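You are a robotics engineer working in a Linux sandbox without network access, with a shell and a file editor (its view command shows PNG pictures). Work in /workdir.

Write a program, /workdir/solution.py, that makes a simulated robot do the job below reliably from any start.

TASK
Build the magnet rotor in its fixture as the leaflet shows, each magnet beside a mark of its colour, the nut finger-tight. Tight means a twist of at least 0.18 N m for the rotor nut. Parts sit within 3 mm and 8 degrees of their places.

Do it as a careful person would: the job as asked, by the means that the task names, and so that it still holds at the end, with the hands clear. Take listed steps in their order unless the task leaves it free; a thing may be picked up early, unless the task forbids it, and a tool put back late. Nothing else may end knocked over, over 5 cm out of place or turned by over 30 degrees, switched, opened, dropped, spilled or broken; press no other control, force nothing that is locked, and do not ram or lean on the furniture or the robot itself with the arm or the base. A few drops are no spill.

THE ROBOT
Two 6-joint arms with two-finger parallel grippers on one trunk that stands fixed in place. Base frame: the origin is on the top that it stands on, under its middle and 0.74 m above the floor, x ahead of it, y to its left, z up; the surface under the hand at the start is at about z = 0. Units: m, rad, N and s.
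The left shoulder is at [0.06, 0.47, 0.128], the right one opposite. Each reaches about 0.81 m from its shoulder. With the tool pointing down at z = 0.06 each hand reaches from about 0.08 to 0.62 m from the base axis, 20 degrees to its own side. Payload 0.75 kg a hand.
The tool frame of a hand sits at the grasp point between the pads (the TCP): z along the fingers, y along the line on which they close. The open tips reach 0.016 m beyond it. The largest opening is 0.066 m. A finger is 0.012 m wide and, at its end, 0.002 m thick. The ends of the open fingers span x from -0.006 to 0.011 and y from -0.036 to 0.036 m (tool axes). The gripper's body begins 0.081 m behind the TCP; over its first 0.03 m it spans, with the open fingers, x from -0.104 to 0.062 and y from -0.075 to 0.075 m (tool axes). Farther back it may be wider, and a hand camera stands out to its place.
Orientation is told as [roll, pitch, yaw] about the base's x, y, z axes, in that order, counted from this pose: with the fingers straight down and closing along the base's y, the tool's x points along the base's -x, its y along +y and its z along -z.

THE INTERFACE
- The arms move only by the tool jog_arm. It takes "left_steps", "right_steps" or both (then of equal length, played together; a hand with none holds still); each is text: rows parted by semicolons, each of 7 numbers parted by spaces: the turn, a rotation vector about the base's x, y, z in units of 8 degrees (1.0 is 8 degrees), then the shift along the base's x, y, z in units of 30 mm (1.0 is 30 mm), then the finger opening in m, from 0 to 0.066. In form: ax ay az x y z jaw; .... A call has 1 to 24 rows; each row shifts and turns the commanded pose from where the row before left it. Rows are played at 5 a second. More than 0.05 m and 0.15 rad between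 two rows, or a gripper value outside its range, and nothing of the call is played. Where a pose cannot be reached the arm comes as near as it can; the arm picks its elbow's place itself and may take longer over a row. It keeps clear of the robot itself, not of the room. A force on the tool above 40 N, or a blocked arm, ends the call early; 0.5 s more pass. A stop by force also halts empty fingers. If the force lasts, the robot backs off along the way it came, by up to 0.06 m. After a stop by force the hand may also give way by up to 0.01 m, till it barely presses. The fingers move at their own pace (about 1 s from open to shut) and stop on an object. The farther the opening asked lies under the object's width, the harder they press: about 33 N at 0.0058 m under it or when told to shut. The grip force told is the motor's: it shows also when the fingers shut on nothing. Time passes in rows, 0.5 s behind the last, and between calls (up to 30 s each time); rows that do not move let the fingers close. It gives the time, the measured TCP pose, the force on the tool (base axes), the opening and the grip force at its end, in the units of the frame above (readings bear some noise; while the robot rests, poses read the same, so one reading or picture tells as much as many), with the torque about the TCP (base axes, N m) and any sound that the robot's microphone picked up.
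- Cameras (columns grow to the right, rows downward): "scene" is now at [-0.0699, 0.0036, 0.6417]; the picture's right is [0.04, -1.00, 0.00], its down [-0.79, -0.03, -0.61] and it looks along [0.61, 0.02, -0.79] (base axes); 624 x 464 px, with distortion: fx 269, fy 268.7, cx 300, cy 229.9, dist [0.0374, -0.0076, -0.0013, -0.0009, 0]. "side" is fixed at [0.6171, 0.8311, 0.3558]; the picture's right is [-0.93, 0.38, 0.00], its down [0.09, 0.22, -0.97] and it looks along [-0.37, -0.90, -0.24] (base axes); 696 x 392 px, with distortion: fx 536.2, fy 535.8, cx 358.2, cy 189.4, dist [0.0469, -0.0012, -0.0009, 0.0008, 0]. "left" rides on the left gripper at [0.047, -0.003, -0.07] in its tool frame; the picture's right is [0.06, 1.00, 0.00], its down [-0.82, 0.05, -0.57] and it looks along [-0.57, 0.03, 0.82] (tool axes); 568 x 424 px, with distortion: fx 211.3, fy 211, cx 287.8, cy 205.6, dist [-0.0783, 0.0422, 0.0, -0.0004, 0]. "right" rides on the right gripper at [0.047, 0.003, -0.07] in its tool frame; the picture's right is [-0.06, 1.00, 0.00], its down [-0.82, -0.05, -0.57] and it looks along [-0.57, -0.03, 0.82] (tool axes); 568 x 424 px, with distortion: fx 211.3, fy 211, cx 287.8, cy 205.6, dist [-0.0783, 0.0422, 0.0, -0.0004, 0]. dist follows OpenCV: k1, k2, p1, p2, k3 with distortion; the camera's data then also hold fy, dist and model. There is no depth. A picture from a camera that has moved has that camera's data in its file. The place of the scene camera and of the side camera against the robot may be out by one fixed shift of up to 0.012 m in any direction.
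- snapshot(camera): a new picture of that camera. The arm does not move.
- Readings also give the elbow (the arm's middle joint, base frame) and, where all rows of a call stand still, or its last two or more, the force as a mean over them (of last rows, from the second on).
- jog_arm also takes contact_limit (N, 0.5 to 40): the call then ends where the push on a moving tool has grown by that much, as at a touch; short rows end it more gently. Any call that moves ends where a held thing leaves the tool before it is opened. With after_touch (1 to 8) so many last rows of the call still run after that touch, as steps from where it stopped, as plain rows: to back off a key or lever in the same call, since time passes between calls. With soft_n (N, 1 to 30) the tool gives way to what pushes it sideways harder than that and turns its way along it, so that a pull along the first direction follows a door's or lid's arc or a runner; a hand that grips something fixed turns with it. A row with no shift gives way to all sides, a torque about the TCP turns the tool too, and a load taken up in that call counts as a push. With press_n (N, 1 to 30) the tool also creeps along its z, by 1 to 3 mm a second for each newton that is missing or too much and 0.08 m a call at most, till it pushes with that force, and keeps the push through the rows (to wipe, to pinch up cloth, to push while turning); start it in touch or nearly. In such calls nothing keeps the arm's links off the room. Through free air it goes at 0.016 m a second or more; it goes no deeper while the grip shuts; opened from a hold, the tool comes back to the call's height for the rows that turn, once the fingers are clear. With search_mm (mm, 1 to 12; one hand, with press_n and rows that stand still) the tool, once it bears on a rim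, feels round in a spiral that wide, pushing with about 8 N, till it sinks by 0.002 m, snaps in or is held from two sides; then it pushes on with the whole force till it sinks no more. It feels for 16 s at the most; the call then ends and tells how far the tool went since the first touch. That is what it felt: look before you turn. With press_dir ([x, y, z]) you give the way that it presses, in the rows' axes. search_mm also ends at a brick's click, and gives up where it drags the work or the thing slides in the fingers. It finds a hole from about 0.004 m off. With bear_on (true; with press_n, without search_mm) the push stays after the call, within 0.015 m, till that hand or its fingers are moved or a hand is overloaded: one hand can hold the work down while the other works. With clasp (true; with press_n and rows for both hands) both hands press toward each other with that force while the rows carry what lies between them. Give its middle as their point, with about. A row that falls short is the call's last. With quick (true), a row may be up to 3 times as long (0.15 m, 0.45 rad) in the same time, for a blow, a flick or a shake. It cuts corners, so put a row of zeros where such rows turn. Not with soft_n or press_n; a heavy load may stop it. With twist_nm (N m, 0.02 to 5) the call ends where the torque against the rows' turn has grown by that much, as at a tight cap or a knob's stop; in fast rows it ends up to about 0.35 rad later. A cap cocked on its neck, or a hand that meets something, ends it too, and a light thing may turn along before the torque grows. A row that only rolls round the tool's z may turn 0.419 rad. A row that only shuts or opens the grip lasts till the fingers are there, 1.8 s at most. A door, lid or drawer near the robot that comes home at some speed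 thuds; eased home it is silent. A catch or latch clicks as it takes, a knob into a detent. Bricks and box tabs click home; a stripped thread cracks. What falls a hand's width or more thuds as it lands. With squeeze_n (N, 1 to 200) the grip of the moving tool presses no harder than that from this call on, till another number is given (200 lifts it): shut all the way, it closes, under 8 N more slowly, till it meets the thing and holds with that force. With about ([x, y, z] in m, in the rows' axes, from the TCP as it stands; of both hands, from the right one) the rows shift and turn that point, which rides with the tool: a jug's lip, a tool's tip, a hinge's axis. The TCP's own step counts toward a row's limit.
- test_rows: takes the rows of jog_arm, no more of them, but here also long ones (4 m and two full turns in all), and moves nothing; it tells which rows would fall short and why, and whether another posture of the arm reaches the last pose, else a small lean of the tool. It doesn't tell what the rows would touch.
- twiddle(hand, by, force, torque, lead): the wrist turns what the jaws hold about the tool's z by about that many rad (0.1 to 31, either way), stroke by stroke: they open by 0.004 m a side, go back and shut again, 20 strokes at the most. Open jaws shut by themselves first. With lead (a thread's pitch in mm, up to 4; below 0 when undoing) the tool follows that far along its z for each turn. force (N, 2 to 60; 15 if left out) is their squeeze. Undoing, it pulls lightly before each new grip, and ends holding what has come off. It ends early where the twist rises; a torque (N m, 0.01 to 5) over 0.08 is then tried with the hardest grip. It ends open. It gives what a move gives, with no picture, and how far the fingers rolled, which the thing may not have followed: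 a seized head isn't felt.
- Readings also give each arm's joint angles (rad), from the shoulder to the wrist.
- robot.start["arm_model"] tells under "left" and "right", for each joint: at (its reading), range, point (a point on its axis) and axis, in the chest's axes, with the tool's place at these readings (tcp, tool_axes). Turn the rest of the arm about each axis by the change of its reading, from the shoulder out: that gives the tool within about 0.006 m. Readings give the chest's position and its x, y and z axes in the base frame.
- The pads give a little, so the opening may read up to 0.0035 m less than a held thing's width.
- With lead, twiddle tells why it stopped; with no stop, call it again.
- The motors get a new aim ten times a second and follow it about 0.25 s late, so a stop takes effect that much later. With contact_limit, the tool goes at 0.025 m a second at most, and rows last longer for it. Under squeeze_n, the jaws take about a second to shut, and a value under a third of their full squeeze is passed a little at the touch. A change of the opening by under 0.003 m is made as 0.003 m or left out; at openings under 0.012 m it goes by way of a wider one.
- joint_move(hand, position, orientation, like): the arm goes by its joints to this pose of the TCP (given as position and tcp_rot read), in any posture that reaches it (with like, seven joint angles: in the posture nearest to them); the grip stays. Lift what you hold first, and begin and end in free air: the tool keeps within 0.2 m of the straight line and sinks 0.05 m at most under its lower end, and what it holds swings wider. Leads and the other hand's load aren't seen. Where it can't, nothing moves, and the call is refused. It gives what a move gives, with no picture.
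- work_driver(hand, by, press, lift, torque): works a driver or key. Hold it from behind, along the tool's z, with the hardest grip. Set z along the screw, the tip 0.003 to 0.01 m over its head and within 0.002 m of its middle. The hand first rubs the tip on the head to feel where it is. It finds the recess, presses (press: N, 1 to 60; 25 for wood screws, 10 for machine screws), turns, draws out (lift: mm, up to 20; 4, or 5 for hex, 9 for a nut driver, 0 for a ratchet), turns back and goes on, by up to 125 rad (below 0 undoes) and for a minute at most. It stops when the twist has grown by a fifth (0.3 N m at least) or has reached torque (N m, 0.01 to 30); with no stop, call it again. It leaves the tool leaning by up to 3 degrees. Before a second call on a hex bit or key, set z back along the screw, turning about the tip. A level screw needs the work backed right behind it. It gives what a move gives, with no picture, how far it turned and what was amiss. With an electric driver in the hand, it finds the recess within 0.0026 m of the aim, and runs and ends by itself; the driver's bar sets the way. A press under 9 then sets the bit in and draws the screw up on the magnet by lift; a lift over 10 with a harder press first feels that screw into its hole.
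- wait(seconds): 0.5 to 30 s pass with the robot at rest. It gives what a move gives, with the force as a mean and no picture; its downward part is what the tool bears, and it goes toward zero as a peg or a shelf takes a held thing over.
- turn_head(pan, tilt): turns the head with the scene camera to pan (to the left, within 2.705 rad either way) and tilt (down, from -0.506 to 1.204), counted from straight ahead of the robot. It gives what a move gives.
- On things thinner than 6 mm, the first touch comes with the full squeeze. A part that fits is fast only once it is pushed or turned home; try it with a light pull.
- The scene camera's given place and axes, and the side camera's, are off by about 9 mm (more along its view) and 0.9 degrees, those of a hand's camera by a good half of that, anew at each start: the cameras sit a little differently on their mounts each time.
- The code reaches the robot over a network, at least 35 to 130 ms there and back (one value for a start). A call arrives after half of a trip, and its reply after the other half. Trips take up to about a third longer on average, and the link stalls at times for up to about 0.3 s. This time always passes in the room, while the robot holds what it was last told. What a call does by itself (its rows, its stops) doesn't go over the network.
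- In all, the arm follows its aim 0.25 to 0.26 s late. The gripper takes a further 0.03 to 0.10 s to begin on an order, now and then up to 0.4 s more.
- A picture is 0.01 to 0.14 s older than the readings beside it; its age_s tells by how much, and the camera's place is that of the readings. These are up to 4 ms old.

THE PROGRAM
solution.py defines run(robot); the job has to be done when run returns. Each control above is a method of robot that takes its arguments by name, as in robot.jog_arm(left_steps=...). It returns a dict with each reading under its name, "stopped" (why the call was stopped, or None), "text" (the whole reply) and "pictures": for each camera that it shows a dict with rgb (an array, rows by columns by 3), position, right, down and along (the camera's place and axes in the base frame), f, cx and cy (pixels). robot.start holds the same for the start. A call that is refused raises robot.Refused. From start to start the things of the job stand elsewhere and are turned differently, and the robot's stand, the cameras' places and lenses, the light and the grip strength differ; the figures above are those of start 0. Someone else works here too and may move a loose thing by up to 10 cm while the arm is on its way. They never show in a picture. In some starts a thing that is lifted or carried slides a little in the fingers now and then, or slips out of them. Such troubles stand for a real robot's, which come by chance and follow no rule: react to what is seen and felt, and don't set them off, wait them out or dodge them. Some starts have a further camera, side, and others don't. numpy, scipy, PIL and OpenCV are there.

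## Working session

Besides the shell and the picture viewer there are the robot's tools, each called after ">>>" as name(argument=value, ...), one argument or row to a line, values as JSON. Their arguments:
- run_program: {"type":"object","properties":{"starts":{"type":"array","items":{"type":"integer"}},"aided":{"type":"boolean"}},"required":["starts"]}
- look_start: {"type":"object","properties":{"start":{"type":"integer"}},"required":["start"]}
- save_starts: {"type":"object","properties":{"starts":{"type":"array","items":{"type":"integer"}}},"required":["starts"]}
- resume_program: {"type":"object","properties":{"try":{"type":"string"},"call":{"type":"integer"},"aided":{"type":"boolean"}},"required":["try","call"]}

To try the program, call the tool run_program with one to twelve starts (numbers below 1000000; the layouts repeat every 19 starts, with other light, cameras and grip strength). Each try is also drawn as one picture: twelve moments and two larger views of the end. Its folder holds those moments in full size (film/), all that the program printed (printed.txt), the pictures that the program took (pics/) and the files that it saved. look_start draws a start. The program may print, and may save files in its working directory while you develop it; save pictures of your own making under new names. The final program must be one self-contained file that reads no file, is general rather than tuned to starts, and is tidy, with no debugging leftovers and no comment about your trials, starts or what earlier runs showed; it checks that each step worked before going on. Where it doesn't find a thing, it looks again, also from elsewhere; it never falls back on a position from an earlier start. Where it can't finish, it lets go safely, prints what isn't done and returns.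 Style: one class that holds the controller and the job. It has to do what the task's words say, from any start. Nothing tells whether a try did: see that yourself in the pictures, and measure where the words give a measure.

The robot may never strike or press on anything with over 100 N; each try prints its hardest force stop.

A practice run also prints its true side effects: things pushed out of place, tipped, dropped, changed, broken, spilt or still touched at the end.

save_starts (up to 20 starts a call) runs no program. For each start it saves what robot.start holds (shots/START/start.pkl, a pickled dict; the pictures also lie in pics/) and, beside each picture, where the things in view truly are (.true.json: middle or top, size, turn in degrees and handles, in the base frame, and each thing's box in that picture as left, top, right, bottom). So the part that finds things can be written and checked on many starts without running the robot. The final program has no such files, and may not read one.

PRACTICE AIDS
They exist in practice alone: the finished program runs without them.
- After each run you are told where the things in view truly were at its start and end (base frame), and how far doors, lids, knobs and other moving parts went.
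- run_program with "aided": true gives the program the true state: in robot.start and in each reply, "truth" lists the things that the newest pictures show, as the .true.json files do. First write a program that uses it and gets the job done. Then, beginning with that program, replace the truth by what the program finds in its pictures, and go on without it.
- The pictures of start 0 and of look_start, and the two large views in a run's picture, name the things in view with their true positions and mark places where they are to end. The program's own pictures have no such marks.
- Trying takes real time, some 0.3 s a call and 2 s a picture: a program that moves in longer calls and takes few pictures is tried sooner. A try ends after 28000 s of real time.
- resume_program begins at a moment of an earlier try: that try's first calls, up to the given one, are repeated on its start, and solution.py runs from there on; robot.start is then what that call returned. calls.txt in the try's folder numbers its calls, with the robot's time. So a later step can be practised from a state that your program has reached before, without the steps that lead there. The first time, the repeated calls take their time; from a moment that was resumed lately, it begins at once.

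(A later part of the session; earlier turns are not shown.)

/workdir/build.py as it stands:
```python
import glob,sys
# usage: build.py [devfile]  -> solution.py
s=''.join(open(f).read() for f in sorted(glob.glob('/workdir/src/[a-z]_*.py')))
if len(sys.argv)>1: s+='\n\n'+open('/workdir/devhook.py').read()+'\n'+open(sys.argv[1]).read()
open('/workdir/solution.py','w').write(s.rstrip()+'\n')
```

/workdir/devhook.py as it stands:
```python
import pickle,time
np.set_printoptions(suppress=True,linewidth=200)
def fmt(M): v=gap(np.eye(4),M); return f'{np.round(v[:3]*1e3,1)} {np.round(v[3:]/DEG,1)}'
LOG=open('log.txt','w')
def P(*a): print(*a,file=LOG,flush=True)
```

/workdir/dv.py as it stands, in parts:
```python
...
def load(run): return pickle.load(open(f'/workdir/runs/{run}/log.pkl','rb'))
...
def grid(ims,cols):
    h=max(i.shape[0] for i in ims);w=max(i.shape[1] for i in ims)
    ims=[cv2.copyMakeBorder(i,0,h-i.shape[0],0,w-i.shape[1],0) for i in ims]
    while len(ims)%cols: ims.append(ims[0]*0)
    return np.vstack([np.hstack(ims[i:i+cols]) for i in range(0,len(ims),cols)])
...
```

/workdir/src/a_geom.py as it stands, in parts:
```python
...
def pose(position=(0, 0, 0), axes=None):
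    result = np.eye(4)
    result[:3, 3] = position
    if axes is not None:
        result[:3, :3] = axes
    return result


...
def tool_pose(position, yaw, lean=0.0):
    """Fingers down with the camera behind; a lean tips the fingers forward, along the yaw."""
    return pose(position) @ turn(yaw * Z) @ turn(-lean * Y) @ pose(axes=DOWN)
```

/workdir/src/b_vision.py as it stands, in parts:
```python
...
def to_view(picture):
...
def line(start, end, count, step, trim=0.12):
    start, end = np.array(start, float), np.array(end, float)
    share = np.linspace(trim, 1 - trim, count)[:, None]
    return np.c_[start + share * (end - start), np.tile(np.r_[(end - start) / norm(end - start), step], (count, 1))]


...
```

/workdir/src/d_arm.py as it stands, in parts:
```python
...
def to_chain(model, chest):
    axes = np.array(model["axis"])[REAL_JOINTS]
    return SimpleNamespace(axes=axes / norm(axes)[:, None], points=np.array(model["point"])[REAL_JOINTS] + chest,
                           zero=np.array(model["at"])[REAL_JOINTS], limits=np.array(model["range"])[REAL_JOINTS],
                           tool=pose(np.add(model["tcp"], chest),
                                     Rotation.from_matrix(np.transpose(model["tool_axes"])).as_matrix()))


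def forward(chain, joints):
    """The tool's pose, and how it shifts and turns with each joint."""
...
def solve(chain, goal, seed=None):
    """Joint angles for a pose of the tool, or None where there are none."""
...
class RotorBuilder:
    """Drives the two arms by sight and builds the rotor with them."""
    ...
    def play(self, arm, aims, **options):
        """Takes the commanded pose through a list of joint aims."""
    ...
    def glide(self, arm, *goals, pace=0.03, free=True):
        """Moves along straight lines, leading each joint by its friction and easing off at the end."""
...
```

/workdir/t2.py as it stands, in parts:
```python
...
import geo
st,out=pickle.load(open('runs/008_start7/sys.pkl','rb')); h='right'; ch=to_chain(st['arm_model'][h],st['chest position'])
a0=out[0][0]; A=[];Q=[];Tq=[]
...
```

```bash
cd /workdir && cat src/c_models.py && cat src/d_arm.py
```

```text
# ---------------------------------------------------------------- the things of the job
# Each has its origin in the middle of its foot. Keys and keyways point along -x.

BOSS_TOP, COLLAR_TOP, SHAFT_TOP = 0.034, 0.047, 0.120
CORE_HEIGHT, RING_HEIGHT, NUT_HEIGHT = 0.040, 0.009, 0.011
MAGNET = np.array([0.018, 0.005, 0.040])
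SLOT_RADIUS, TRAY_TOP, TIPS = 0.021, 0.006, 0.0157


def plate_edges(eye, half_x, half_y, rim):
    sides = []
    for k, (out, along) in enumerate([(half_x, half_y), (half_y, half_x)] * 2):
        height = 0.0 if eye @ bearing(k * np.pi / 2) > out else rim
        side = line((out, -along, height), (out, along, height), 18, TO_TABLE, 0.08)
        sides.append(moved(turn(k * np.pi / 2 * Z), side))
    return np.vstack(sides)


def base_edges(eye):
    return np.vstack([plate_edges(eye, 0.05, 0.06, 0.0044),
                      oblong(-0.0429, -0.033, 0.0279, 0.006, (3, 16), FROM_YELLOW)])


def fixture_edges(eye):
    top = BOSS_TOP - 0.0003
    flat = line((0.022, -0.0125, top), (0.022, 0.0125, top), 8, TO_DARK)
    return np.vstack([base_edges(eye), arc(0.00713, top, 16, TO_BRIGHT, -2.4, 2.4),
                      oblong(-0.0217, -0.0118, 0.0017, top, (4, 1), FROM_YELLOW, 0.25)]
                     + [moved(turn(k * np.pi / 3 * Z), flat) for k in range(6)])


def rim_edges(eye, radius, height):
    """The upper rim of a brass disc, but for the stretch where its side shows."""
    skip = np.arccos(min(radius / max(norm(eye[:2]), 1e-6), 1.0))
    return arc(radius, height, 44, FROM_BRASS, heading(eye) + skip, heading(eye) + 2 * np.pi - skip)


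def pilot_edges(eye):
    near = heading(eye)
    return np.vstack([arc(0.00454, SHAFT_TOP, 14, ANY), arc(0.00605, 0.1185, 8, ANY, near - 1.2, near + 1.2),
                      flanks(eye, 0.00605, 0.110, 0.118, 4, ANY)])


def shaft_edges(eye):
    near = heading(eye)
    return np.vstack([rim_edges(eye, 0.028, COLLAR_TOP), pilot_edges(eye),
                      arc(0.0278, COLLAR_TOP, 8, ANY, near - 0.7, near + 0.7),
                      flanks(eye, 0.00705, 0.096, 0.107, 5, ANY)])


def key_edges(eye):
    """The sides of the shaft's key, as far as the shaft does not hide them."""
    corners = np.array([[-0.0076, 0.0025, 0], [-0.0108, 0.0025, 0], [-0.0108, -0.0025, 0], [-0.0076, -0.0025, 0]])
    rays = corners - eye * [1, 1, 0]
    order = np.argsort(wrap(heading(rays.T) - heading(-eye)))
    sides = [np.zeros((0, 9))]
    for index, heights in ((order[0], (0.052, 0.078)), (order[-1], (0.078, 0.052))):
        corner, ray = corners[index], rays[index] / norm(rays[index])
        if corner @ ray < 0 or norm(np.cross(corner, ray)) > 0.0085:
            sides.append(line(corner + heights[0] * Z, corner + heights[1] * Z, 12, TO_BRIGHT, 0.0))
    return np.vstack(sides)


def slot_colour(slot):
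    return "red" if slot % 2 else "blue"


def core_edges(eye, filled=()):
    parts = [arc(0.029, CORE_HEIGHT, 48, ANY), arc(0.00815, CORE_HEIGHT, 16, TO_BRIGHT, -2.4, 2.4)]
    for slot in range(6):
        mark = oblong(0.0126, 0.0169, 0.0046, CORE_HEIGHT, (2, 3), FROM_COLOUR[slot_colour(slot)], 0.25)
        mouth = oblong(0.0182, 0.0238, 0.0093, CORE_HEIGHT, (3, 7), TO_BRIGHT)
        parts.append(moved(turn(slot * np.pi / 3 * Z), mark if slot in filled else np.vstack([mark, mouth])))
    return np.vstack(parts)


def ring_edges(eye):
    near = heading(eye)
    return np.vstack([rim_edges(eye, 0.028, RING_HEIGHT), arc(0.0278, RING_HEIGHT, 8, ANY, near - 0.7, near + 0.7),
                      arc(0.0084, RING_HEIGHT, 16, ANY)])


def nut_edges(eye):
    return np.vstack([arc(0.0114, NUT_HEIGHT, 30, ANY), arc(0.0072, NUT_HEIGHT, 20, TO_BRIGHT)])


def magnet_edges(eye, colour, covered=0.0):
    """The outline of a magnet with rounded edges, above the height to which a pocket covers it."""
    rounding, middle = 0.0007, MAGNET * Z / 2
    inner, sides = MAGNET / 2 - rounding, [np.zeros((0, 9))]
    for along, size in zip(np.eye(3), MAGNET):
        for signs in ((1, 1), (1, -1), (-1, 1), (-1, -1)):
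            quadrant = signs[0] * np.roll(along, 1) + signs[1] * np.roll(along, 2)
            for way in (along, -along):
                normal = np.cross(way, eye - middle - quadrant * inner)
                if (normal * quadrant >= 0).all():
                    spot = middle + quadrant * inner + rounding * normal / norm(normal)
                    sides.append(line(spot - way * inner, spot + way * inner, 5 + int(size / 0.004),
                                      FROM_COLOUR[colour], 0.08))
    edges = np.vstack(sides)
    return edges[edges[:, 2] >= covered]


def tray_edges(eye):
    return plate_edges(eye, 0.0475, 0.066, 0.005)


def finger_edges(opening):
    """Outline of the finger ends, in the tool's frame, as the hand's camera sees it."""
    sides = []
    for side in (1, -1):
        corners = MM * np.array([[12.8, 10.4, -5], [8.75, 1.5, 15.6], [8.75, -0.2, 15.6],
                                 [-1.3, -0.2, 15.7], [-14.4, 3.5, -20]])
        corners = (corners + opening / 2 * Y) * [1, side, 1]
        for first, count in ((0, 14), (2, 8), (3, 14)):
            sides.append(line(*corners[first:first + 2][::side], count, TO_BRIGHT))
    return np.vstack(sides)


def finger_solids(opening):
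    """Corner points of the two fingers, in the tool's frame."""
    layers = [(-1.3, 8.8, 0, 2, 15.7), (-8, 12.5, 1.7, 10.4, -5), (-22, 18, 5, 22, -50)]
    corners = MM * np.array([(x, y, z) for *xs, inner, outer, z in layers for x in xs for y in (inner, outer)])
    return [(corners + opening / 2 * Y) * [1, side, 1] for side in (1, -1)]


def drum(radius, low, high):
    return np.vstack([arc(radius, height, 16, ANY)[:, :3] for height in (low, high)])
# ---------------------------------------------------------------- arm kinematics

REAL_JOINTS = [0, 1, 3, 4, 5, 6]
LEAST_ELBOW = 0.42


def to_chain(model, chest):
    axes = np.array(model["axis"])[REAL_JOINTS]
    return SimpleNamespace(axes=axes / norm(axes)[:, None], points=np.array(model["point"])[REAL_JOINTS] + chest,
                           zero=np.array(model["at"])[REAL_JOINTS], limits=np.array(model["range"])[REAL_JOINTS],
                           tool=pose(np.add(model["tcp"], chest),
                                     Rotation.from_matrix(np.transpose(model["tool_axes"])).as_matrix()))


def forward(chain, joints):
    """The tool's pose, and how it shifts and turns with each joint."""
    frame, axes, points = np.eye(4), [], []
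    for axis, point, angle in zip(chain.axes, chain.points, joints - chain.zero):
        axes.append(frame[:3, :3] @ axis)
        points.append(apply(frame, point))
        frame = frame @ pose(point) @ turn(angle * axis) @ pose(-point)
    frame = frame @ chain.tool
    return frame, np.c_[np.cross(axes, frame[:3, 3] - points), axes].T


def solve(chain, goal, seed=None):
    """Joint angles for a pose of the tool, or None where there are none."""
    if seed is None:
        waist = -heading(goal[:3, 3] - chain.points[1])
        seed = [waist, 0.4, 1.3, 0.0, 1.2, wrap(heading(goal[:3, 1]) - np.pi / 2 + waist)]
    joints = np.array(seed, float)
    for _ in range(30):
        frame, slopes = forward(chain, joints)
        miss = gap(frame, goal)
        if np.abs(miss).max() < 2e-6:
            return joints
        step = np.linalg.solve(slopes.T @ slopes + 1e-7 * np.eye(6), slopes.T @ miss)
        joints += step * min(1.0, 0.4 / np.abs(step).max())
    return None


def within_reach(chain, goal):
    joints = solve(chain, goal)
    return (joints is not None and joints[2] > LEAST_ELBOW
            and np.abs(joints - chain.limits.mean(1)).__lt__(np.ptp(chain.limits, axis=1) / 2 - 0.1).all())


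class Trouble(Exception):
    """A step did not work out."""


# ---------------------------------------------------------------- controller and job

class RotorBuilder:
    """Drives the two arms by sight and builds the rotor with them."""

    def __init__(self, robot):
        self.robot = robot
        self.arms = [self.new_arm(side) for side in ("right", "left")]
        self.note(robot.start)
        for arm in self.arms:
            arm.aim = arm.joints.copy()

    def new_arm(self, side):
        """errors: offsets of the six joints, the camera's mounting error, and the fixture's x, y and yaw.
        lag: for each joint, how far it rests from its aim (sag) and how far it trails it (friction)."""
        start = self.robot.start
        friction = np.array([0.003, 0.012, 0.018, 0.004, 0.004, 0.003])
        doubt = np.r_[np.array([1, 1.5, 1.5, 2, 2, 2]) * DEG, [0.0004] * 3, [0.5 * DEG] * 3, 0.02, 0.02, 2 * DEG]
        return SimpleNamespace(side=side, chain=to_chain(start["arm_model"][side], start["chest position"]),
                               joints=np.array(start[side + "_joint angles"])[REAL_JOINTS], jaw=0.066,
                               lag=np.c_[np.zeros(6), friction], lag_doubt=np.eye(2) * friction[:, None, None] ** 2,
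                               errors=np.zeros(15), doubt=np.diag(doubt ** 2), mount=np.eye(4))

    # ------------------------------------------------------------ moving

    def note(self, reply):
        self.stopped = reply["stopped"]
        for arm in self.arms:
            axes = Rotation.from_euler("xyz", reply[arm.side + "_tcp_rot"]).as_matrix() @ DOWN
            arm.read = pose(reply[arm.side + "_position"], axes)
            told = np.array(reply[arm.side + "_joint angles"])[REAL_JOINTS]
            joints = solve(arm.chain, arm.read, told)
            arm.joints = told if joints is None else joints
            arm.width = reply[arm.side + "_width"]
        return reply

    def tool(self, arm):
        """Where the tool truly is, as far as its camera has shown."""
        return forward(arm.chain, arm.joints + arm.errors[:6])[0]

    def play(self, arm, aims, **options):
        """Takes the commanded pose through a list of joint aims."""
        rows, last = [], forward(arm.chain, arm.aim)[0]
        for aim in aims:
            following = forward(arm.chain, aim)[0]
            step, last = gap(last, following), following
            count = int(max(norm(step[:3]) / 0.046, norm(step[3:]) / 0.145)) + 1
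            units = np.r_[step[3:] / (8 * DEG), step[:3] / 0.03] / count
            rows += [" ".join(f"{value:.4f}" for value in (*units, arm.jaw))] * count
        arm.aim = aims[-1]
        for first in range(0, len(rows), 24):
            self.note(self.robot.jog_arm(**{arm.side + "_steps": ";".join(rows[first:first + 24])}, **options))
            if self.stopped:
                self.lose_track(arm)
                break

    def lose_track(self, arm):
        """After a stop or a call that moves by itself, the commanded pose is no longer known."""
        arm.aim = arm.joints + arm.lag[:, 0]
        arm.lag_doubt[:, 0, 0] += arm.lag[:, 1] ** 2

    def glide(self, arm, *goals, pace=0.03, free=True):
        """Moves along straight lines, leading each joint by its friction and easing off at the end."""
        track = [arm.joints + arm.errors[:6]]
        for goal in goals:
            first, last = track[-1], solve(arm.chain, goal)
            if last is None:
                raise Trouble(f"the {arm.side} arm cannot reach {np.round(goal[:3, 3], 3)}")
            origin = forward(arm.chain, first)[0][:3, 3]
            count = int(max(norm(goal[:3, 3] - origin) / pace, np.abs(last - first).max() / 0.13)) + 1
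            for share in np.arange(1, count + 1) / count:
                seed = first + share * (last - first)
                frame = pose(origin + share * (goal[:3, 3] - origin), forward(arm.chain, seed)[0][:3, :3])
                joints = solve(arm.chain, frame, seed)
                track.append(seed if joints is None else joints)
        track = np.array(track) - arm.errors[:6]
        travel = np.abs(np.diff(track, axis=0)).sum(0)
        ways = np.sign(np.diff(track, axis=0)) * (travel > 0.0007)
        sag, friction = arm.lag.T
        aims = [track[0] + sag + 0.8 * ways[0] * friction, *(track[1:] + sag + ways * friction)]
        self.play(arm, aims + [aims[-1]] * 2 + [track[-1] + sag])
        arm.lag_doubt += np.diag([(0.02 * norm(travel[1:3])) ** 2 + 2e-7, 1e-7])
        arm.doubt[:6, :6] += np.eye(6) * (0.004 * norm(travel[:3])) ** 2
        if free and not self.stopped:
            self.learn_lag(arm, track[0], track[-1], ways[-1])

    def learn_lag(self, arm, start, goal, ways):
        for joint, way in enumerate(ways):
            miss, went = goal[joint] - arm.joints[joint], arm.joints[joint] - start[joint]
            if not way and abs(went) < 0.001:
                continue
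            doubt, weights = arm.lag_doubt[joint], np.array([1.0, way or np.sign(went)])
            gain = doubt @ weights / (weights @ doubt @ weights + 3e-7)
            if abs(went) < 0.0005:
                arm.lag[joint] += gain * (miss + way * (0.0005 + 0.5 * np.sqrt(weights @ doubt @ weights)))
            else:
                arm.lag[joint] += gain * (miss - (weights[1] - way) * arm.lag[joint, 1])
                doubt -= np.outer(gain, weights @ doubt)
            arm.lag[joint, 1] = np.clip(arm.lag[joint, 1], 0.0005, 0.05)

    def settle(self, arm, goal, across=0.0004, height=0.001, tries=7, pace=0.015):
        """Glides to a goal until the tool rests within the given distances of it."""
        for _ in range(tries):
            miss = gap(self.tool(arm), goal)
            if norm(miss[:2]) < across and abs(miss[2]) < height and norm(miss[3:]) < 15 * across:
                return True
            self.glide(arm, goal, pace=pace)
            if self.stopped:
                break
        return False

    def grip(self, arm, opening, **options):
        arm.jaw = opening
        self.play(arm, [arm.aim] * 3, **options)

    # ------------------------------------------------------------ seeing

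    def calibrate_camera(self, arm):
        """Finds how the hand's camera sits on its mount from where the open fingers show."""
        view = to_view(self.robot.snapshot(camera=arm.side)["pictures"][arm.side])
        sight = arm.read[:3, 3] - view.pose[:3, 3]

        def model(eye):
            return finger_edges(arm.width)

        guesses = [slide(view, model, pose(share * sight) @ arm.read, 32) for share in (-0.12, -0.06, 0, 0.06, 0.12)]
        seen, quality = max((fit(view, model, guess, [0.01] * 3 + [0.008] * 3, (5, 3, 2, 1.5)) for guess in guesses),
                            key=lambda result: result[1])
        arm.mount = inverse(seen) @ arm.read
        return quality > 0.7

    def camera_pose(self, arm, told):
        return self.tool(arm) @ twist(arm.errors[6:12]) @ arm.mount @ inverse(arm.read) @ told

    def look(self, arm):
        """A picture from the hand, with the camera's true place and the fingers marked as covering."""
        view = to_view(self.robot.snapshot(camera=arm.side)["pictures"][arm.side])
        view.told = view.pose
        view.pose = self.camera_pose(arm, view.told)
        return hide(view, *(apply(self.tool(arm), finger) for finger in finger_solids(arm.width)))

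    def learn_errors(self, arm, view, seen, level=0.0, doubts=(0.0005, 0.2 * DEG), landmark=False):
        """Corrects the arm's errors by a thing that is known to stand upright at a given level.

        The fixture is a landmark as well. Returns the thing's pose after the correction."""
        tool, slopes = forward(arm.chain, arm.joints + arm.errors[:6])
        slopes = np.c_[slopes, np.kron(np.eye(2), tool[:3, :3]), -np.eye(6)[:, [0, 1, 5]]]
        slopes[:3, :12] += np.cross(slopes[3:, :12].T, seen[:3, 3] - tool[:3, 3]).T
        rows = list(range(6)) if landmark else [2, 3, 4]
        expected = self.fixture_pose(arm) if landmark else upright(pose(seen[:3, 3] * [1, 1, 0], seen[:3, :3]))
        miss, slopes = gap(seen, pose(level * Z) @ expected)[rows], slopes[rows]
        spread = slopes @ arm.doubt @ slopes.T + np.diag(np.repeat(doubts, 3)[rows] ** 2)
        gain = arm.doubt @ slopes.T @ np.linalg.inv(spread)
        arm.errors += gain @ miss
        arm.doubt -= gain @ slopes @ arm.doubt
        before, view.pose = view.pose, self.camera_pose(arm, view.told)
        return view.pose @ inverse(before) @ seen

    def fixture_pose(self, arm):
        return pose([*arm.errors[12:14], 0.0]) @ turn(arm.errors[14] * Z)
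```

```bash
cd /workdir && cat dv.py && cat d1.py && cat d2.py
```

```text
# dev helpers on top of the program's sources
import glob,pickle
for _f in sorted(glob.glob('/workdir/src/[a-z]_*.py')): exec(compile(open(_f).read(),_f,'exec'))
np.set_printoptions(suppress=True,linewidth=200)
def load(run): return pickle.load(open(f'/workdir/runs/{run}/log.pkl','rb'))
def fmt(M): v=gap(np.eye(4),M); return f'{np.round(v[:3]*1e3,2)} {np.round(v[3:]/DEG,2)}'
def grid(ims,cols):
    h=max(i.shape[0] for i in ims);w=max(i.shape[1] for i in ims)
    ims=[cv2.copyMakeBorder(i,0,h-i.shape[0],0,w-i.shape[1],0) for i in ims]
    while len(ims)%cols: ims.append(ims[0]*0)
    return np.vstack([np.hstack(ims[i:i+cols]) for i in range(0,len(ims),cols)])
def show(view,items,S=3,pad=8,size=None,txt=None):
    """items: list of (frame, model)"""
    im=cv2.resize(view.image[...,::-1].clip(0,255).astype(np.uint8),None,fx=S,fy=S,interpolation=cv2.INTER_CUBIC); U=[]
    for k,(fr,model) in enumerate(items):
        E=model(apply(inverse(fr),view.pose[:3,3])); u=project(view,apply(fr,E[:,:3])); ok=in_sight(view,u); U.append(u[ok] if ok.any() else u)
        for p in u[ok]: cv2.circle(im,tuple(np.round(((p+.5)*S-.5)*16).astype(int)),14,[(255,0,255),(255,255,0),(0,255,255)][k%3],-1,cv2.LINE_AA,4)
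    if pad is not None:
        U=np.vstack(U); lo=(np.clip(U.min(0)-pad,0,400)*S).astype(int); hi=(np.maximum(U.max(0)+pad,lo/S+20)*S).astype(int); im=im[lo[1]:hi[1],lo[0]:hi[0]]
    if size: im=cv2.resize(im,None,fx=size/max(im.shape[:2]),fy=size/max(im.shape[:2]),interpolation=cv2.INTER_AREA)
    im=np.ascontiguousarray(im)
    if txt: cv2.putText(im,txt,(2,13),0,.45,(255,255,255),1)
    return im
def bundle(views,model,par,free,reaches=(3,2,1.5,1.5),doubt=None):
    """views: [view,frame]; model(par,eye)"""
    n0=len(free)
    for reach in reaches:
        obs=[]
        for v,fr in views:
            eye=apply(inverse(fr),v.pose[:3,3]); obs.append((eye,*trace(v,fr,model(par,eye),reach)))
        def f(j,xp,xv):
            p=dict(par); p.update({k:par[k]+xp[i] for i,k in enumerate(free)}); eye,q,n,ok,_=obs[j]
            return ((project(views[j][0],apply(views[j][1]@twist(xv),model(p,eye)[ok,:3]))-q[ok])*n[ok]).sum(1)
        x=np.zeros(n0+6*len(views)); Js=[]
        for j in range(len(views)):
            r=f(j,x[:n0],np.zeros(6)); Js.append((r,np.array([(f(j,u[:n0]*1e-6,u[n0:]*1e-6)-r)/1e-6 for u in np.eye(n0+6)]).T,np.r_[np.arange(n0),n0+6*j+np.arange(6)]))
        for it in range(8):
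            H=np.diag(np.r_[np.full(n0,1e3),np.tile(np.array(doubt if doubt is not None else [1]*6,float)**-2,len(views))]); g=H@x; R=[]
            for r,J,ix in Js:
                r=r+J@x[ix]; w=1/(1+(r/(reach/4))**2); H[np.ix_(ix,ix)]+=J.T@(J*w[:,None]); g[ix]+=J.T@(w*r); R.append(r)
            x-=np.linalg.solve(H,g)
        for i,k in enumerate(free): par[k]+=x[i]
        for j,v in enumerate(views): v[1]=v[1]@twist(x[n0+6*j:][:6])
    print('med',np.median(np.abs(np.concatenate(R))).round(3),{k:round(float(par[k])*1e3,2) for k in par})
def rectify(view,frame,half,res):
    g=[np.arange(-h,h+res/2,res) for h in half]; A,B=np.meshgrid(-g[0],-g[1],indexing='ij')
    return np.ascontiguousarray(sample(view.image,project(view,apply(frame,np.stack([A,B,0*A],-1))))[...,::-1].clip(0,255).astype(np.uint8))
def run(robot):
    b=RotorBuilder(robot); rng=np.random.default_rng(0)
    T=[t for t in robot.start['truth'] if t['name']=='blue magnet']; c=np.mean([t['centre'] for t in T],0)*[1,1,0]+[.009,.21,0]
    for arm in b.arms:
        b.glide(arm,tool_pose([.25,.4*(1 if arm.side=='left' else -1),.25],0)); P(arm.side,b.calibrate_camera(arm),fmt(arm.mount)); arm.errors[12:14]=c[:2]
    for arm in b.arms:
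        def sight():
            v=b.look(arm); g=b.fixture_pose(arm)
            if arm.doubt[12,12]>1e-4 and not arm.errors[:6].any(): g=slide(v,fixture_edges,g,50); g,q=fit(v,fixture_edges,g,[.02]*3+[.06]*3,(10,7,5))
            g,q=fit(v,fixture_edges,g,[.01]*3+[.05]*3); P(' sight',round(q,2),fmt(inverse(b.fixture_pose(arm))@g)); g=b.learn_errors(arm,v,g,landmark=True)
            P('   after',fmt(g),np.round(arm.errors[:6]/DEG,2),np.round(arm.errors[6:9]*1e3,2),np.round(arm.errors[9:12]/DEG,2))
        def go(G,**k):
            for i in range(8):
                q0=arm.joints.copy(); qg=solve(arm.chain,G)-arm.errors[:6]
                b.glide(arm,G,**k); m=gap(b.tool(arm),G)
                P('  ',i,'miss',np.round(m[:3]*1e3,1),'want',np.round((qg-q0)*1e3,1),'err',np.round((qg-arm.joints)*1e3,1),'b',np.round(arm.lag[:,0]*1e3,1),'h',np.round(arm.lag[:,1]*1e3,1),b.stopped or '')
                if norm(m[:2])<.0004 and abs(m[2])<.001: break
        b.glide(arm,tool_pose(c+[0,0,.16],0)); sight()
        for z,yaw in ((.13,0),(.13,.6),(.09,-.5)):
            F=b.fixture_pose(arm); G=F@tool_pose([0,0,z],yaw); P('goal',z,yaw); go(G); sight()
            for d in ([0,0,-.005],[.001,0,0],[0,.001,0],[-.002,-.002,0],[0,0,-.005],[0,0,.004],[0,0,-.006]):
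                G=pose(d)@G; P('step',d); go(G,pace=.004)
            sight()
        b.glide(arm,pose([0,0,.07])@b.tool(arm),tool_pose([.25,.4*(1 if arm.side=='left' else -1),.25],0))
def run(robot):
    b=RotorBuilder(robot); out=[]
    arm=b.arms[0]; b.glide(b.arms[1],tool_pose([.25,.4,.25],0))
    b.glide(arm,tool_pose([.22,.03,.14],0)); b.glide(arm,tool_pose([.22,.03,.14],0)); a0=arm.aim.copy()
    note=b.note
    def note2(r): out.append((arm.aim.copy(),{k:v for k,v in r.items() if k!='pictures'})); return note(r)
    b.note=note2
    amp=np.array([.008,.03,.045,.014,.014,.01])
    tri=np.r_[np.arange(0,1,.1),np.arange(1,-1,-.1),np.arange(-1,1.01,.1)]
    for s in tri: b.play(arm,[a0+s*amp*[1,-1,1,1,-1,1]]*3)
    for i in range(3): b.note(robot.wait(seconds=2))
    for s in (0,-1,0,1,0,-.8,0,.8,0,-.6,0,.6,0,-.4,0,.4,0):
        b.play(arm,[a0+s*amp*[1,-1,1,1,-1,1]]*1); b.note(robot.wait(seconds=.5)); b.note(robot.wait(seconds=2))
    pickle.dump((robot.start,out),open('sys.pkl','wb'))
```

```bash
cd /workdir && cat > d3.py <<'E'
def run(robot):
    b=RotorBuilder(robot); out=[]
    arm=b.arms[0]; b.glide(b.arms[1],tool_pose([.25,.4,.25],0))
    G=tool_pose([.22,.0,.14],0)
    b.glide(arm,G); q0=solve(arm.chain,G)
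    up=solve(arm.chain,pose([0,0,.02])@G)-q0; P(up)
    back=np.where(np.abs(up)>.01,up,0)+np.array([.008,0,0,.012,0,.008])
    def rec(tag): out.append((tag,arm.aim.copy(),arm.joints.copy(),arm.read.copy()))
    # A: the same approach every time, the aim stepped
    for tag,d in (('x',[1,0,0]),('y',[0,1,0]),('z',[0,0,1])):
        for k in range(16):
            a=solve(arm.chain,pose(np.array(d)*k*.0002)@G)
            b.play(arm,[a+back,a+back,a+back*.6,a+back*.25,a,a]); rec('A'+tag)
    # B: slow descent
    a=q0; b.play(arm,[a+back]*2+[a]*2)
    for k in range(40):
        a=solve(arm.chain,pose([0,0,-k*.0005])@G); b.play(arm,[a]); rec('B')
    pickle.dump((robot.start,out),open('sys.pkl','wb'))
E
python build.py d3.py
```

```text
(no output)
```

>>> run_program(
  starts=[7],
  aided=true,
)

```text
start 7: the program ran to its end; ended at 128 s after 91 calls; force stops 0; side effects: none; picture: runs/009_start7/film.png
truly, at the start (base frame, m): collared shaft middle [0.25, 0.407, 0.06], turned 19.0 degrees; rotor core middle [0.36, 0.188, 0.02], turned -138.0 degrees; red magnet middle [0.149, -0.116, 0.026], turned -90.0 degrees; blue magnet middle [0.201, -0.116, 0.026], turned -90.0 degrees; red magnet middle [0.149, -0.16, 0.026], turned -90.0 degrees; blue magnet middle [0.201, -0.16, 0.026], turned -90.0 degrees; red magnet middle [0.149, -0.204, 0.026], turned -90.0 degrees; blue magnet middle [0.201, -0.204, 0.026], turned -90.0 degrees; balance ring middle [0.336, -0.066, 0.005], turned 119.0 degrees; rotor nut middle [0.266, -0.226, 0.006], turned 118.0 degrees; leaflet middle [0.565, 0.099, 0.133], turned -93.0 degrees
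truly, at the end (base frame, m): collared shaft middle [0.25, 0.407, 0.06], turned 19.0 degrees; rotor core middle [0.36, 0.188, 0.02], turned -138.0 degrees; red magnet middle [0.149, -0.116, 0.026], turned -90.0 degrees; blue magnet middle [0.201, -0.116, 0.026], turned -90.0 degrees; red magnet middle [0.149, -0.16, 0.026], turned -90.0 degrees; blue magnet middle [0.201, -0.16, 0.026], turned -90.0 degrees; red magnet middle [0.149, -0.204, 0.026], turned -90.0 degrees; blue magnet middle [0.201, -0.204, 0.026], turned -90.0 degrees; balance ring middle [0.336, -0.066, 0.005], turned 119.0 degrees; rotor nut middle [0.266, -0.226, 0.006], turned 118.0 degrees; leaflet middle [0.565, 0.099, 0.133], turned -93.0 degrees
```

```bash
cd /workdir && head -3 runs/009_start7/log.txt; cat > t3.py <<'E'
from dv import *
import matplotlib; matplotlib.use('Agg'); import matplotlib.pyplot as plt
import sys
st,out=pickle.load(open(sys.argv[1]+'/sys.pkl','rb'))
ch=to_chain(st['arm_model']['right'],st['chest position'])
A=np.array([o[1] for o in out]); Q=np.array([o[2] for o in out])
PA=np.array([forward(ch,a)[0][:3,3] for a in A]); PR=np.array([o[3][:3,3] for o in out])
f,ax=plt.subplots(3,3,figsize=(13,8)); ax=ax.ravel()
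for j in range(6): ax[j].plot((Q-A)[:,j]*1e3,'.-'); ax[j].set_title(f'q-aim {j}'); ax[j].grid()
for j in range(3): ax[6+j].plot((PR-PA)[:,j]*1e3,'.-'); ax[6+j].grid()
plt.tight_layout(); plt.savefig('v/a.png',dpi=80)
E
python t3.py runs/009_start7
```

```text
[ 0.00000001 -0.0033542  -0.06115696 -0.00000456  0.06451114  0.00005225]Traceback (most recent call last):
  File "/workdir/t3.py", line 2, in <module>
    import matplotlib; matplotlib.use('Agg'); import matplotlib.pyplot as plt
    ^^^^^^^^^^^^^^^^^
ModuleNotFoundError: No module named 'matplotlib'
```

View /workdir/v/a.png

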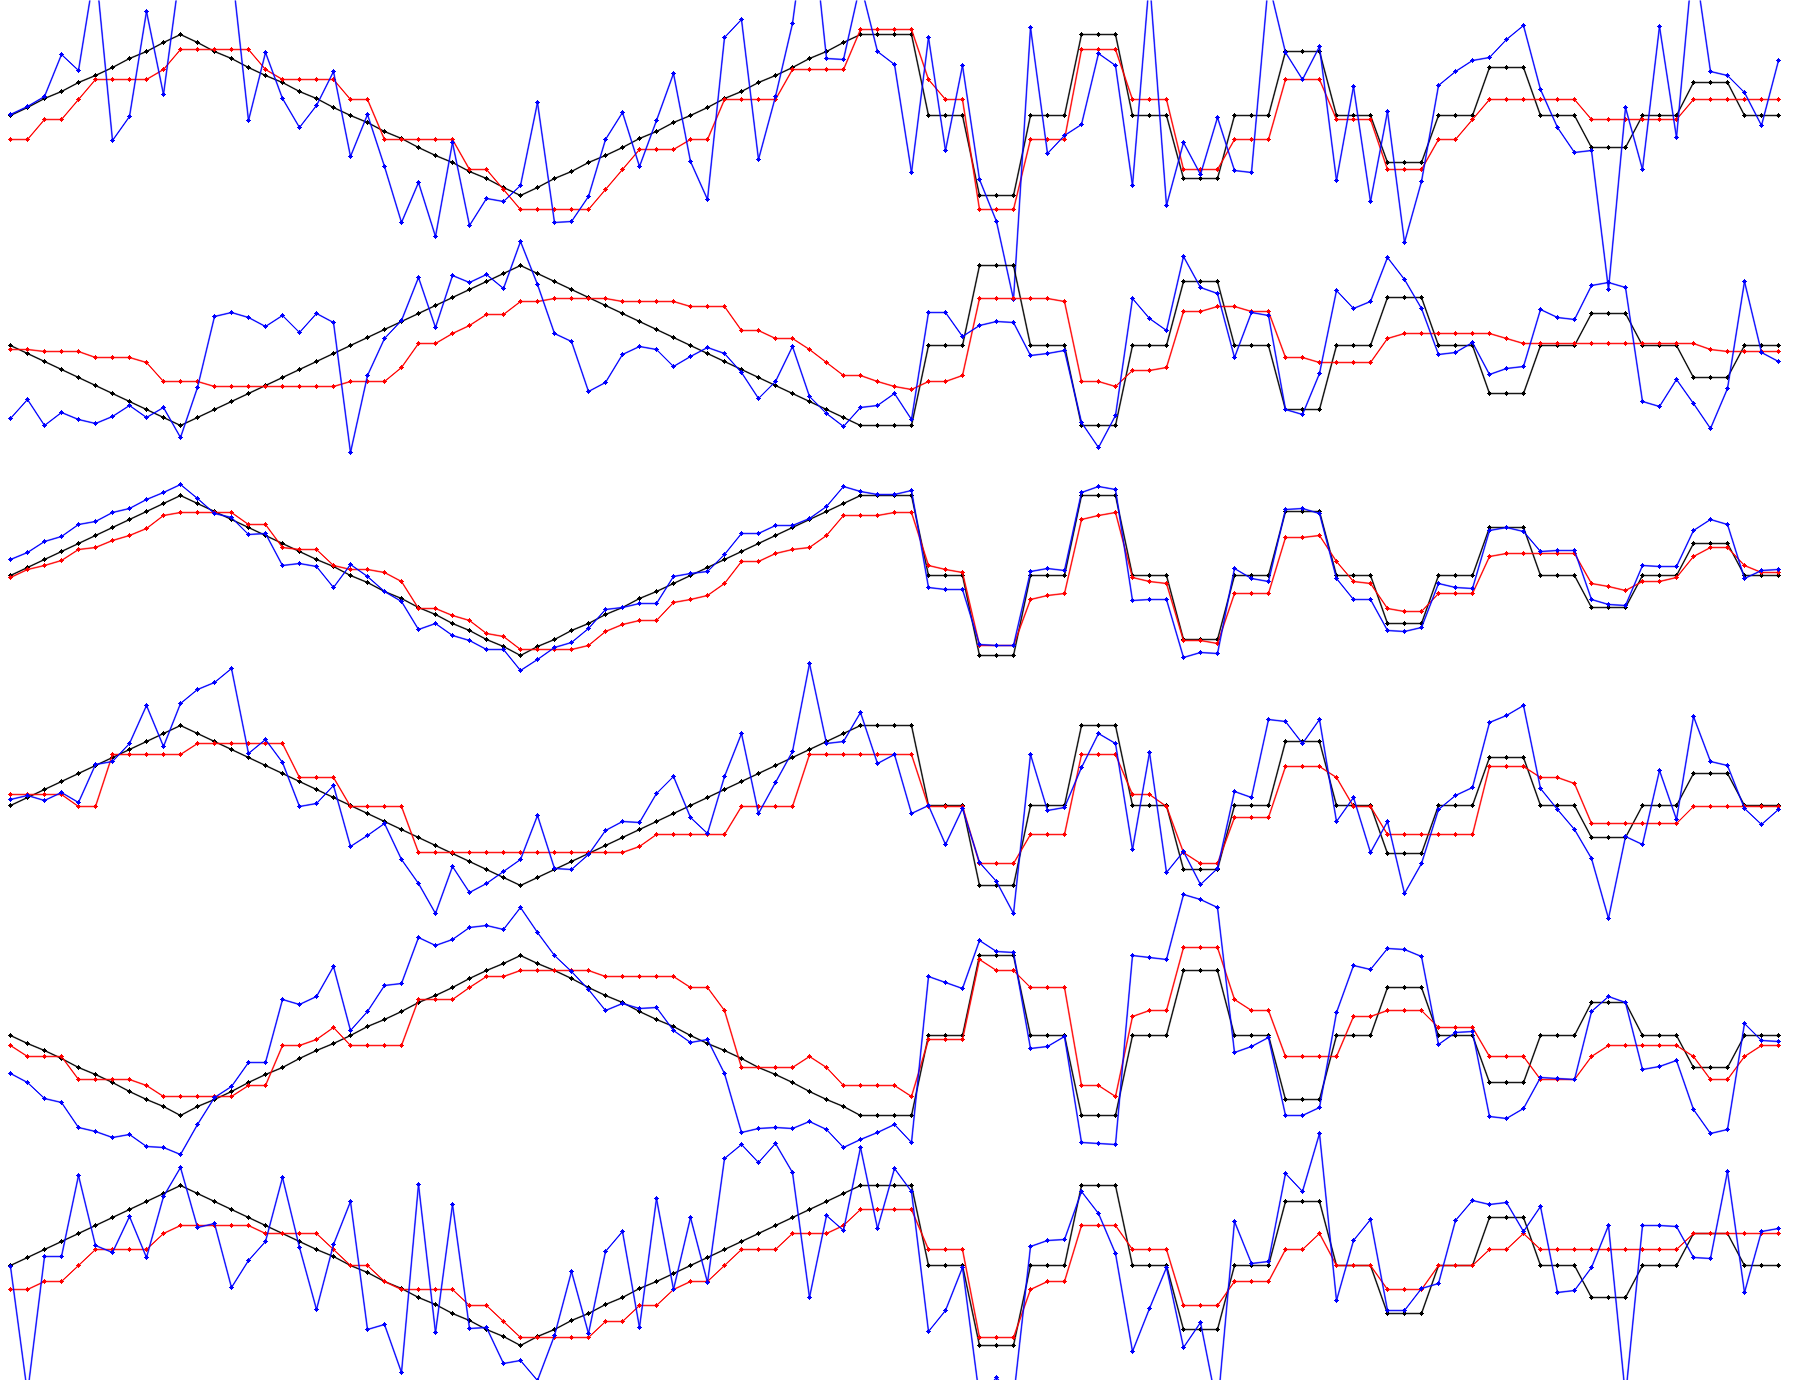

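```bash
cd /workdir && cat >> dv.py <<'E'
def plot(series,title='',size=(420,230)):
    w,h=size; im=np.full((h,w,3),255,np.uint8); S=[np.asarray(s,float) for s in series]
    lo=min(s.min() for s in S); hi=max(s.max() for s in S)+1e-9
    st=10**np.floor(np.log10((hi-lo)/2)); st*=[1,2,5][int((hi-lo)/st>6)+int((hi-lo)/st>12)]
    Yp=lambda v:(h-8-(v-lo)/(hi-lo)*(h-24))
    for g in np.arange(np.ceil(lo/st)*st,hi,st): cv2.line(im,(0,int(Yp(g))),(w,int(Yp(g))),(220,220,220)); cv2.putText(im,f'{g:.3g}',(0,int(Yp(g))),0,.35,(0,0,0))
    for s,c in zip(S,[(0,0,0),(0,0,255),(255,0,0),(0,160,0)]):
        p=np.c_[30+np.arange(len(s))*(w-34)/max(len(s)-1,1),Yp(s)].astype(np.int32); cv2.polylines(im,[p],False,c)
        for q in p: cv2.circle(im,tuple(q),2,c,-1)
    cv2.putText(im,title,(40,12),0,.45,(0,0,0)); return im
E
cat > t3.py <<'E'
from dv import *
import sys
st,out=pickle.load(open(sys.argv[1]+'/sys.pkl','rb'))
ch=to_chain(st['arm_model']['right'],st['chest position'])
A=np.array([o[1] for o in out]); Q=np.array([o[2] for o in out])
PA=np.array([forward(ch,a)[0][:3,3] for a in A]); PR=np.array([o[3][:3,3] for o in out])
cv2.imwrite('v/a.png',grid([plot([(Q-A)[:,j]*1e3],f'q-aim {j}') for j in range(6)]+[plot([(PR-PA)[:,j]*1e3],'xyz'[j]) for j in range(3)],3))
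E
python t3.py runs/009_start7
```

```text
(no output)
```

View /workdir/v/a.png

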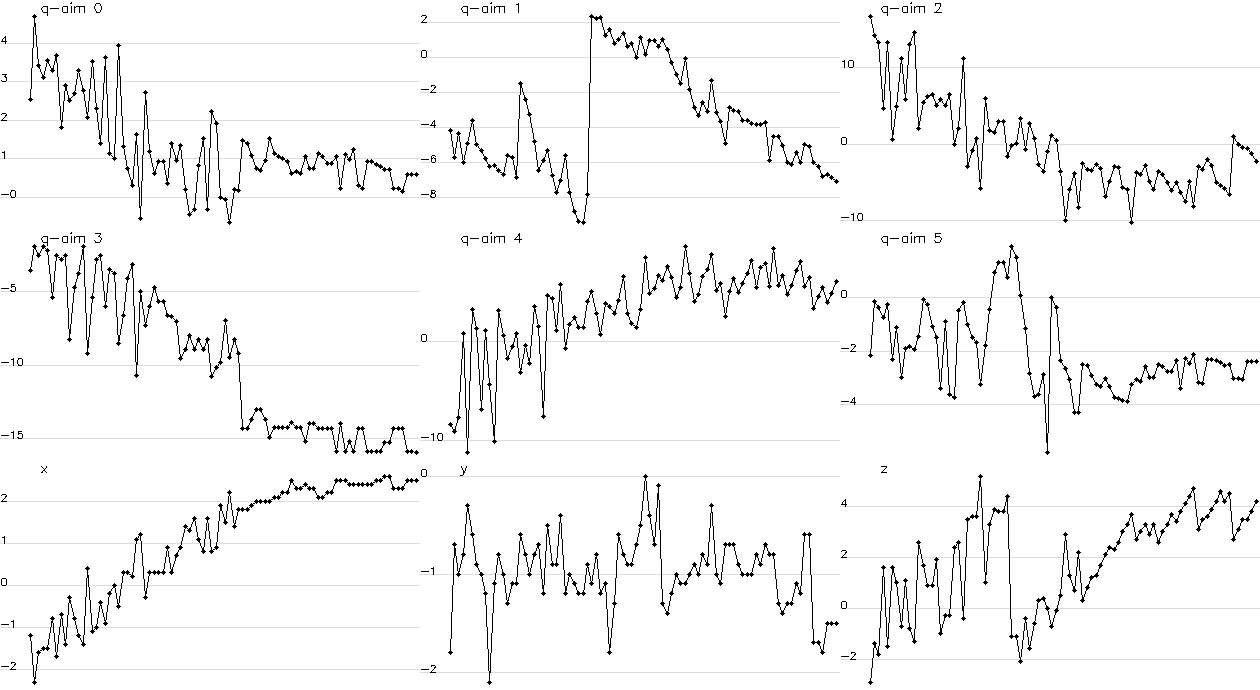

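```bash
cd /workdir && cat > d3.py <<'E'
def run(robot):
    b=RotorBuilder(robot); out=[]
    arm=b.arms[0]; b.glide(b.arms[1],tool_pose([.25,.4,.25],0))
    G=tool_pose([.22,.0,.14],0)
    b.glide(arm,G); a=q0=solve(arm.chain,G)
    back=np.array([.012,-.04,-.03,.014,.03,.01]); R=np.array([0,0,0,0,0,.08])
    def rec(tag): out.append((tag,arm.aim.copy(),arm.joints.copy(),arm.read.copy()))
    for k in range(20): b.play(arm,[a+back,a+back,a+back*.6,a+back*.25,a,a]); rec('A')
    for k in range(20): b.play(arm,[a+back,a+back,a+back*.6,a+back*.25,a,a+R,a,a]); rec('R')
    for k in range(20): b.play(arm,[a+back,a+back,a+back*.6,a+back*.25,a,a,a,a,a,a,a,a]); rec('W')
    for k in range(20): b.play(arm,[a+back,a+back,a,a]); rec('F')
    for k in range(20): b.play(arm,[a]); rec('0')
    pickle.dump((robot.start,out),open('sys.pkl','wb'))
E
python build.py d3.py
```

```text
(no output)
```

>>> run_program(
  starts=[7],
  aided=true,
)

```text
start 7: the program ran to its end; ended at 192 s after 102 calls; force stops 0; side effects: none; picture: runs/010_start7/film.png
truly, at the start (base frame, m): collared shaft middle [0.25, 0.407, 0.06], turned 19.0 degrees; rotor core middle [0.36, 0.188, 0.02], turned -138.0 degrees; red magnet middle [0.149, -0.116, 0.026], turned -90.0 degrees; blue magnet middle [0.201, -0.116, 0.026], turned -90.0 degrees; red magnet middle [0.149, -0.16, 0.026], turned -90.0 degrees; blue magnet middle [0.201, -0.16, 0.026], turned -90.0 degrees; red magnet middle [0.149, -0.204, 0.026], turned -90.0 degrees; blue magnet middle [0.201, -0.204, 0.026], turned -90.0 degrees; balance ring middle [0.336, -0.066, 0.005], turned 119.0 degrees; rotor nut middle [0.266, -0.226, 0.006], turned 118.0 degrees; leaflet middle [0.565, 0.099, 0.133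], turned -93.0 degrees
truly, at the end (base frame, m): collared shaft middle [0.25, 0.407, 0.06], turned 19.0 degrees; rotor core middle [0.36, 0.188, 0.02], turned -138.0 degrees; red magnet middle [0.149, -0.116, 0.026], turned -90.0 degrees; blue magnet middle [0.201, -0.116, 0.026], turned -90.0 degrees; red magnet middle [0.149, -0.16, 0.026], turned -90.0 degrees; blue magnet middle [0.201, -0.16, 0.026], turned -90.0 degrees; red magnet middle [0.149, -0.204, 0.026], turned -90.0 degrees; blue magnet middle [0.201, -0.204, 0.026], turned -90.0 degrees; balance ring middle [0.336, -0.066, 0.005], turned 119.0 degrees; rotor nut middle [0.266, -0.226, 0.006], turned 118.0 degrees; leaflet middle [0.565, 0.099, 0.133], turned -93.0 degrees
```

```bash
cd /workdir && python t3.py runs/010_start7
```

```text
(no output)
```

View /workdir/v/a.png

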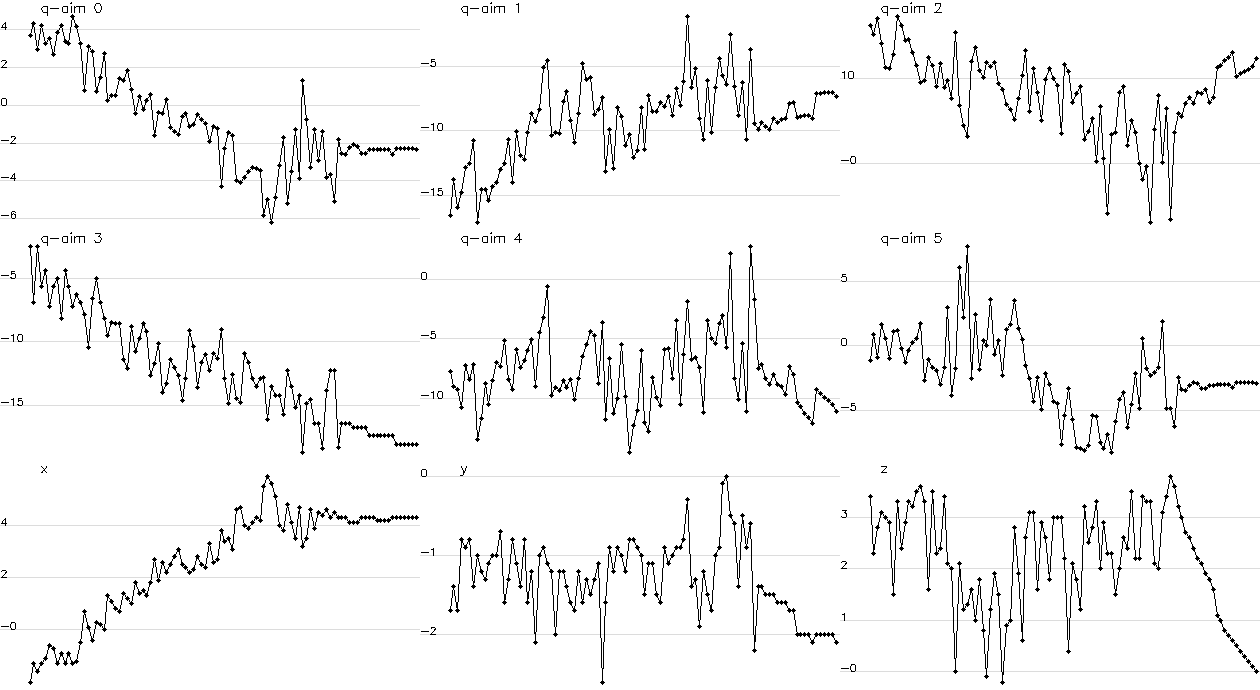

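```bash
cd /workdir
cat > t4.py <<'E'
from dv import *
L=load('006_start7'); ims=[]
for i,(tag,hand,snap,rd) in enumerate(L):
    v=to_view(snap['pictures'][hand]); print(i,tag,hand,np.round(rd[hand+'_position'],3),np.round(rd[hand+'_tcp_rot'],2))
    if i in (0,2,3,4,5,6,7,9,10,12,13,15): ims.append(cv2.resize(v.image[60:340,150:430,::-1].astype(np.uint8),None,fx=1.3,fy=1.3,interpolation=cv2.INTER_CUBIC))
cv2.imwrite('v/a.png',grid(ims,4))
E
python t4.py
```

```text
0 shaft left [0.248 0.407 0.201] [-0.  0.  0.]
1 shaft left [0.249 0.408 0.149] [ 0.  0. -0.]
2 shaft left [0.25  0.407 0.099] [ 0.   -0.    0.01]
3 shaft left [0.25  0.406 0.085] [-0.01  0.01 -0.9 ]
4 shaft left [0.249 0.408 0.083] [0.01 0.   0.  ]
5 shaft left [0.249 0.407 0.084] [ 0.  -0.   0.9]
6 shaft left [0.252 0.407 0.087] [-0.   -0.    1.91]
7 shaft left [0.251 0.406 0.085] [-0.   0.   2.6]
8 side left [0.192 0.391 0.087] [-0.   -0.58  0.31]
9 side left [0.27 0.35 0.06] [-0.  -0.7  1.9]
10 ing right [ 0.33  -0.054  0.146] [-0. -0.  0.]
11 ing right [ 0.331 -0.05   0.05 ] [ 0. -0. -0.]
12 ing right [ 0.331 -0.052  0.047] [0.01 0.01 1.2 ]
13 nut right [ 0.263 -0.209  0.164] [ 0.02 -0.01 -0.  ]
14 nut right [ 0.259 -0.214  0.041] [-0.01  0.   -0.  ]
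15 nut right [ 0.263 -0.21   0.045] [0.  0.  1.2]
16 grip left [0.25  0.152 0.246] [-0.02 -0.89 -1.56]
17 grip left [0.25  0.151 0.247] [-0.01 -0.89 -1.57]
```

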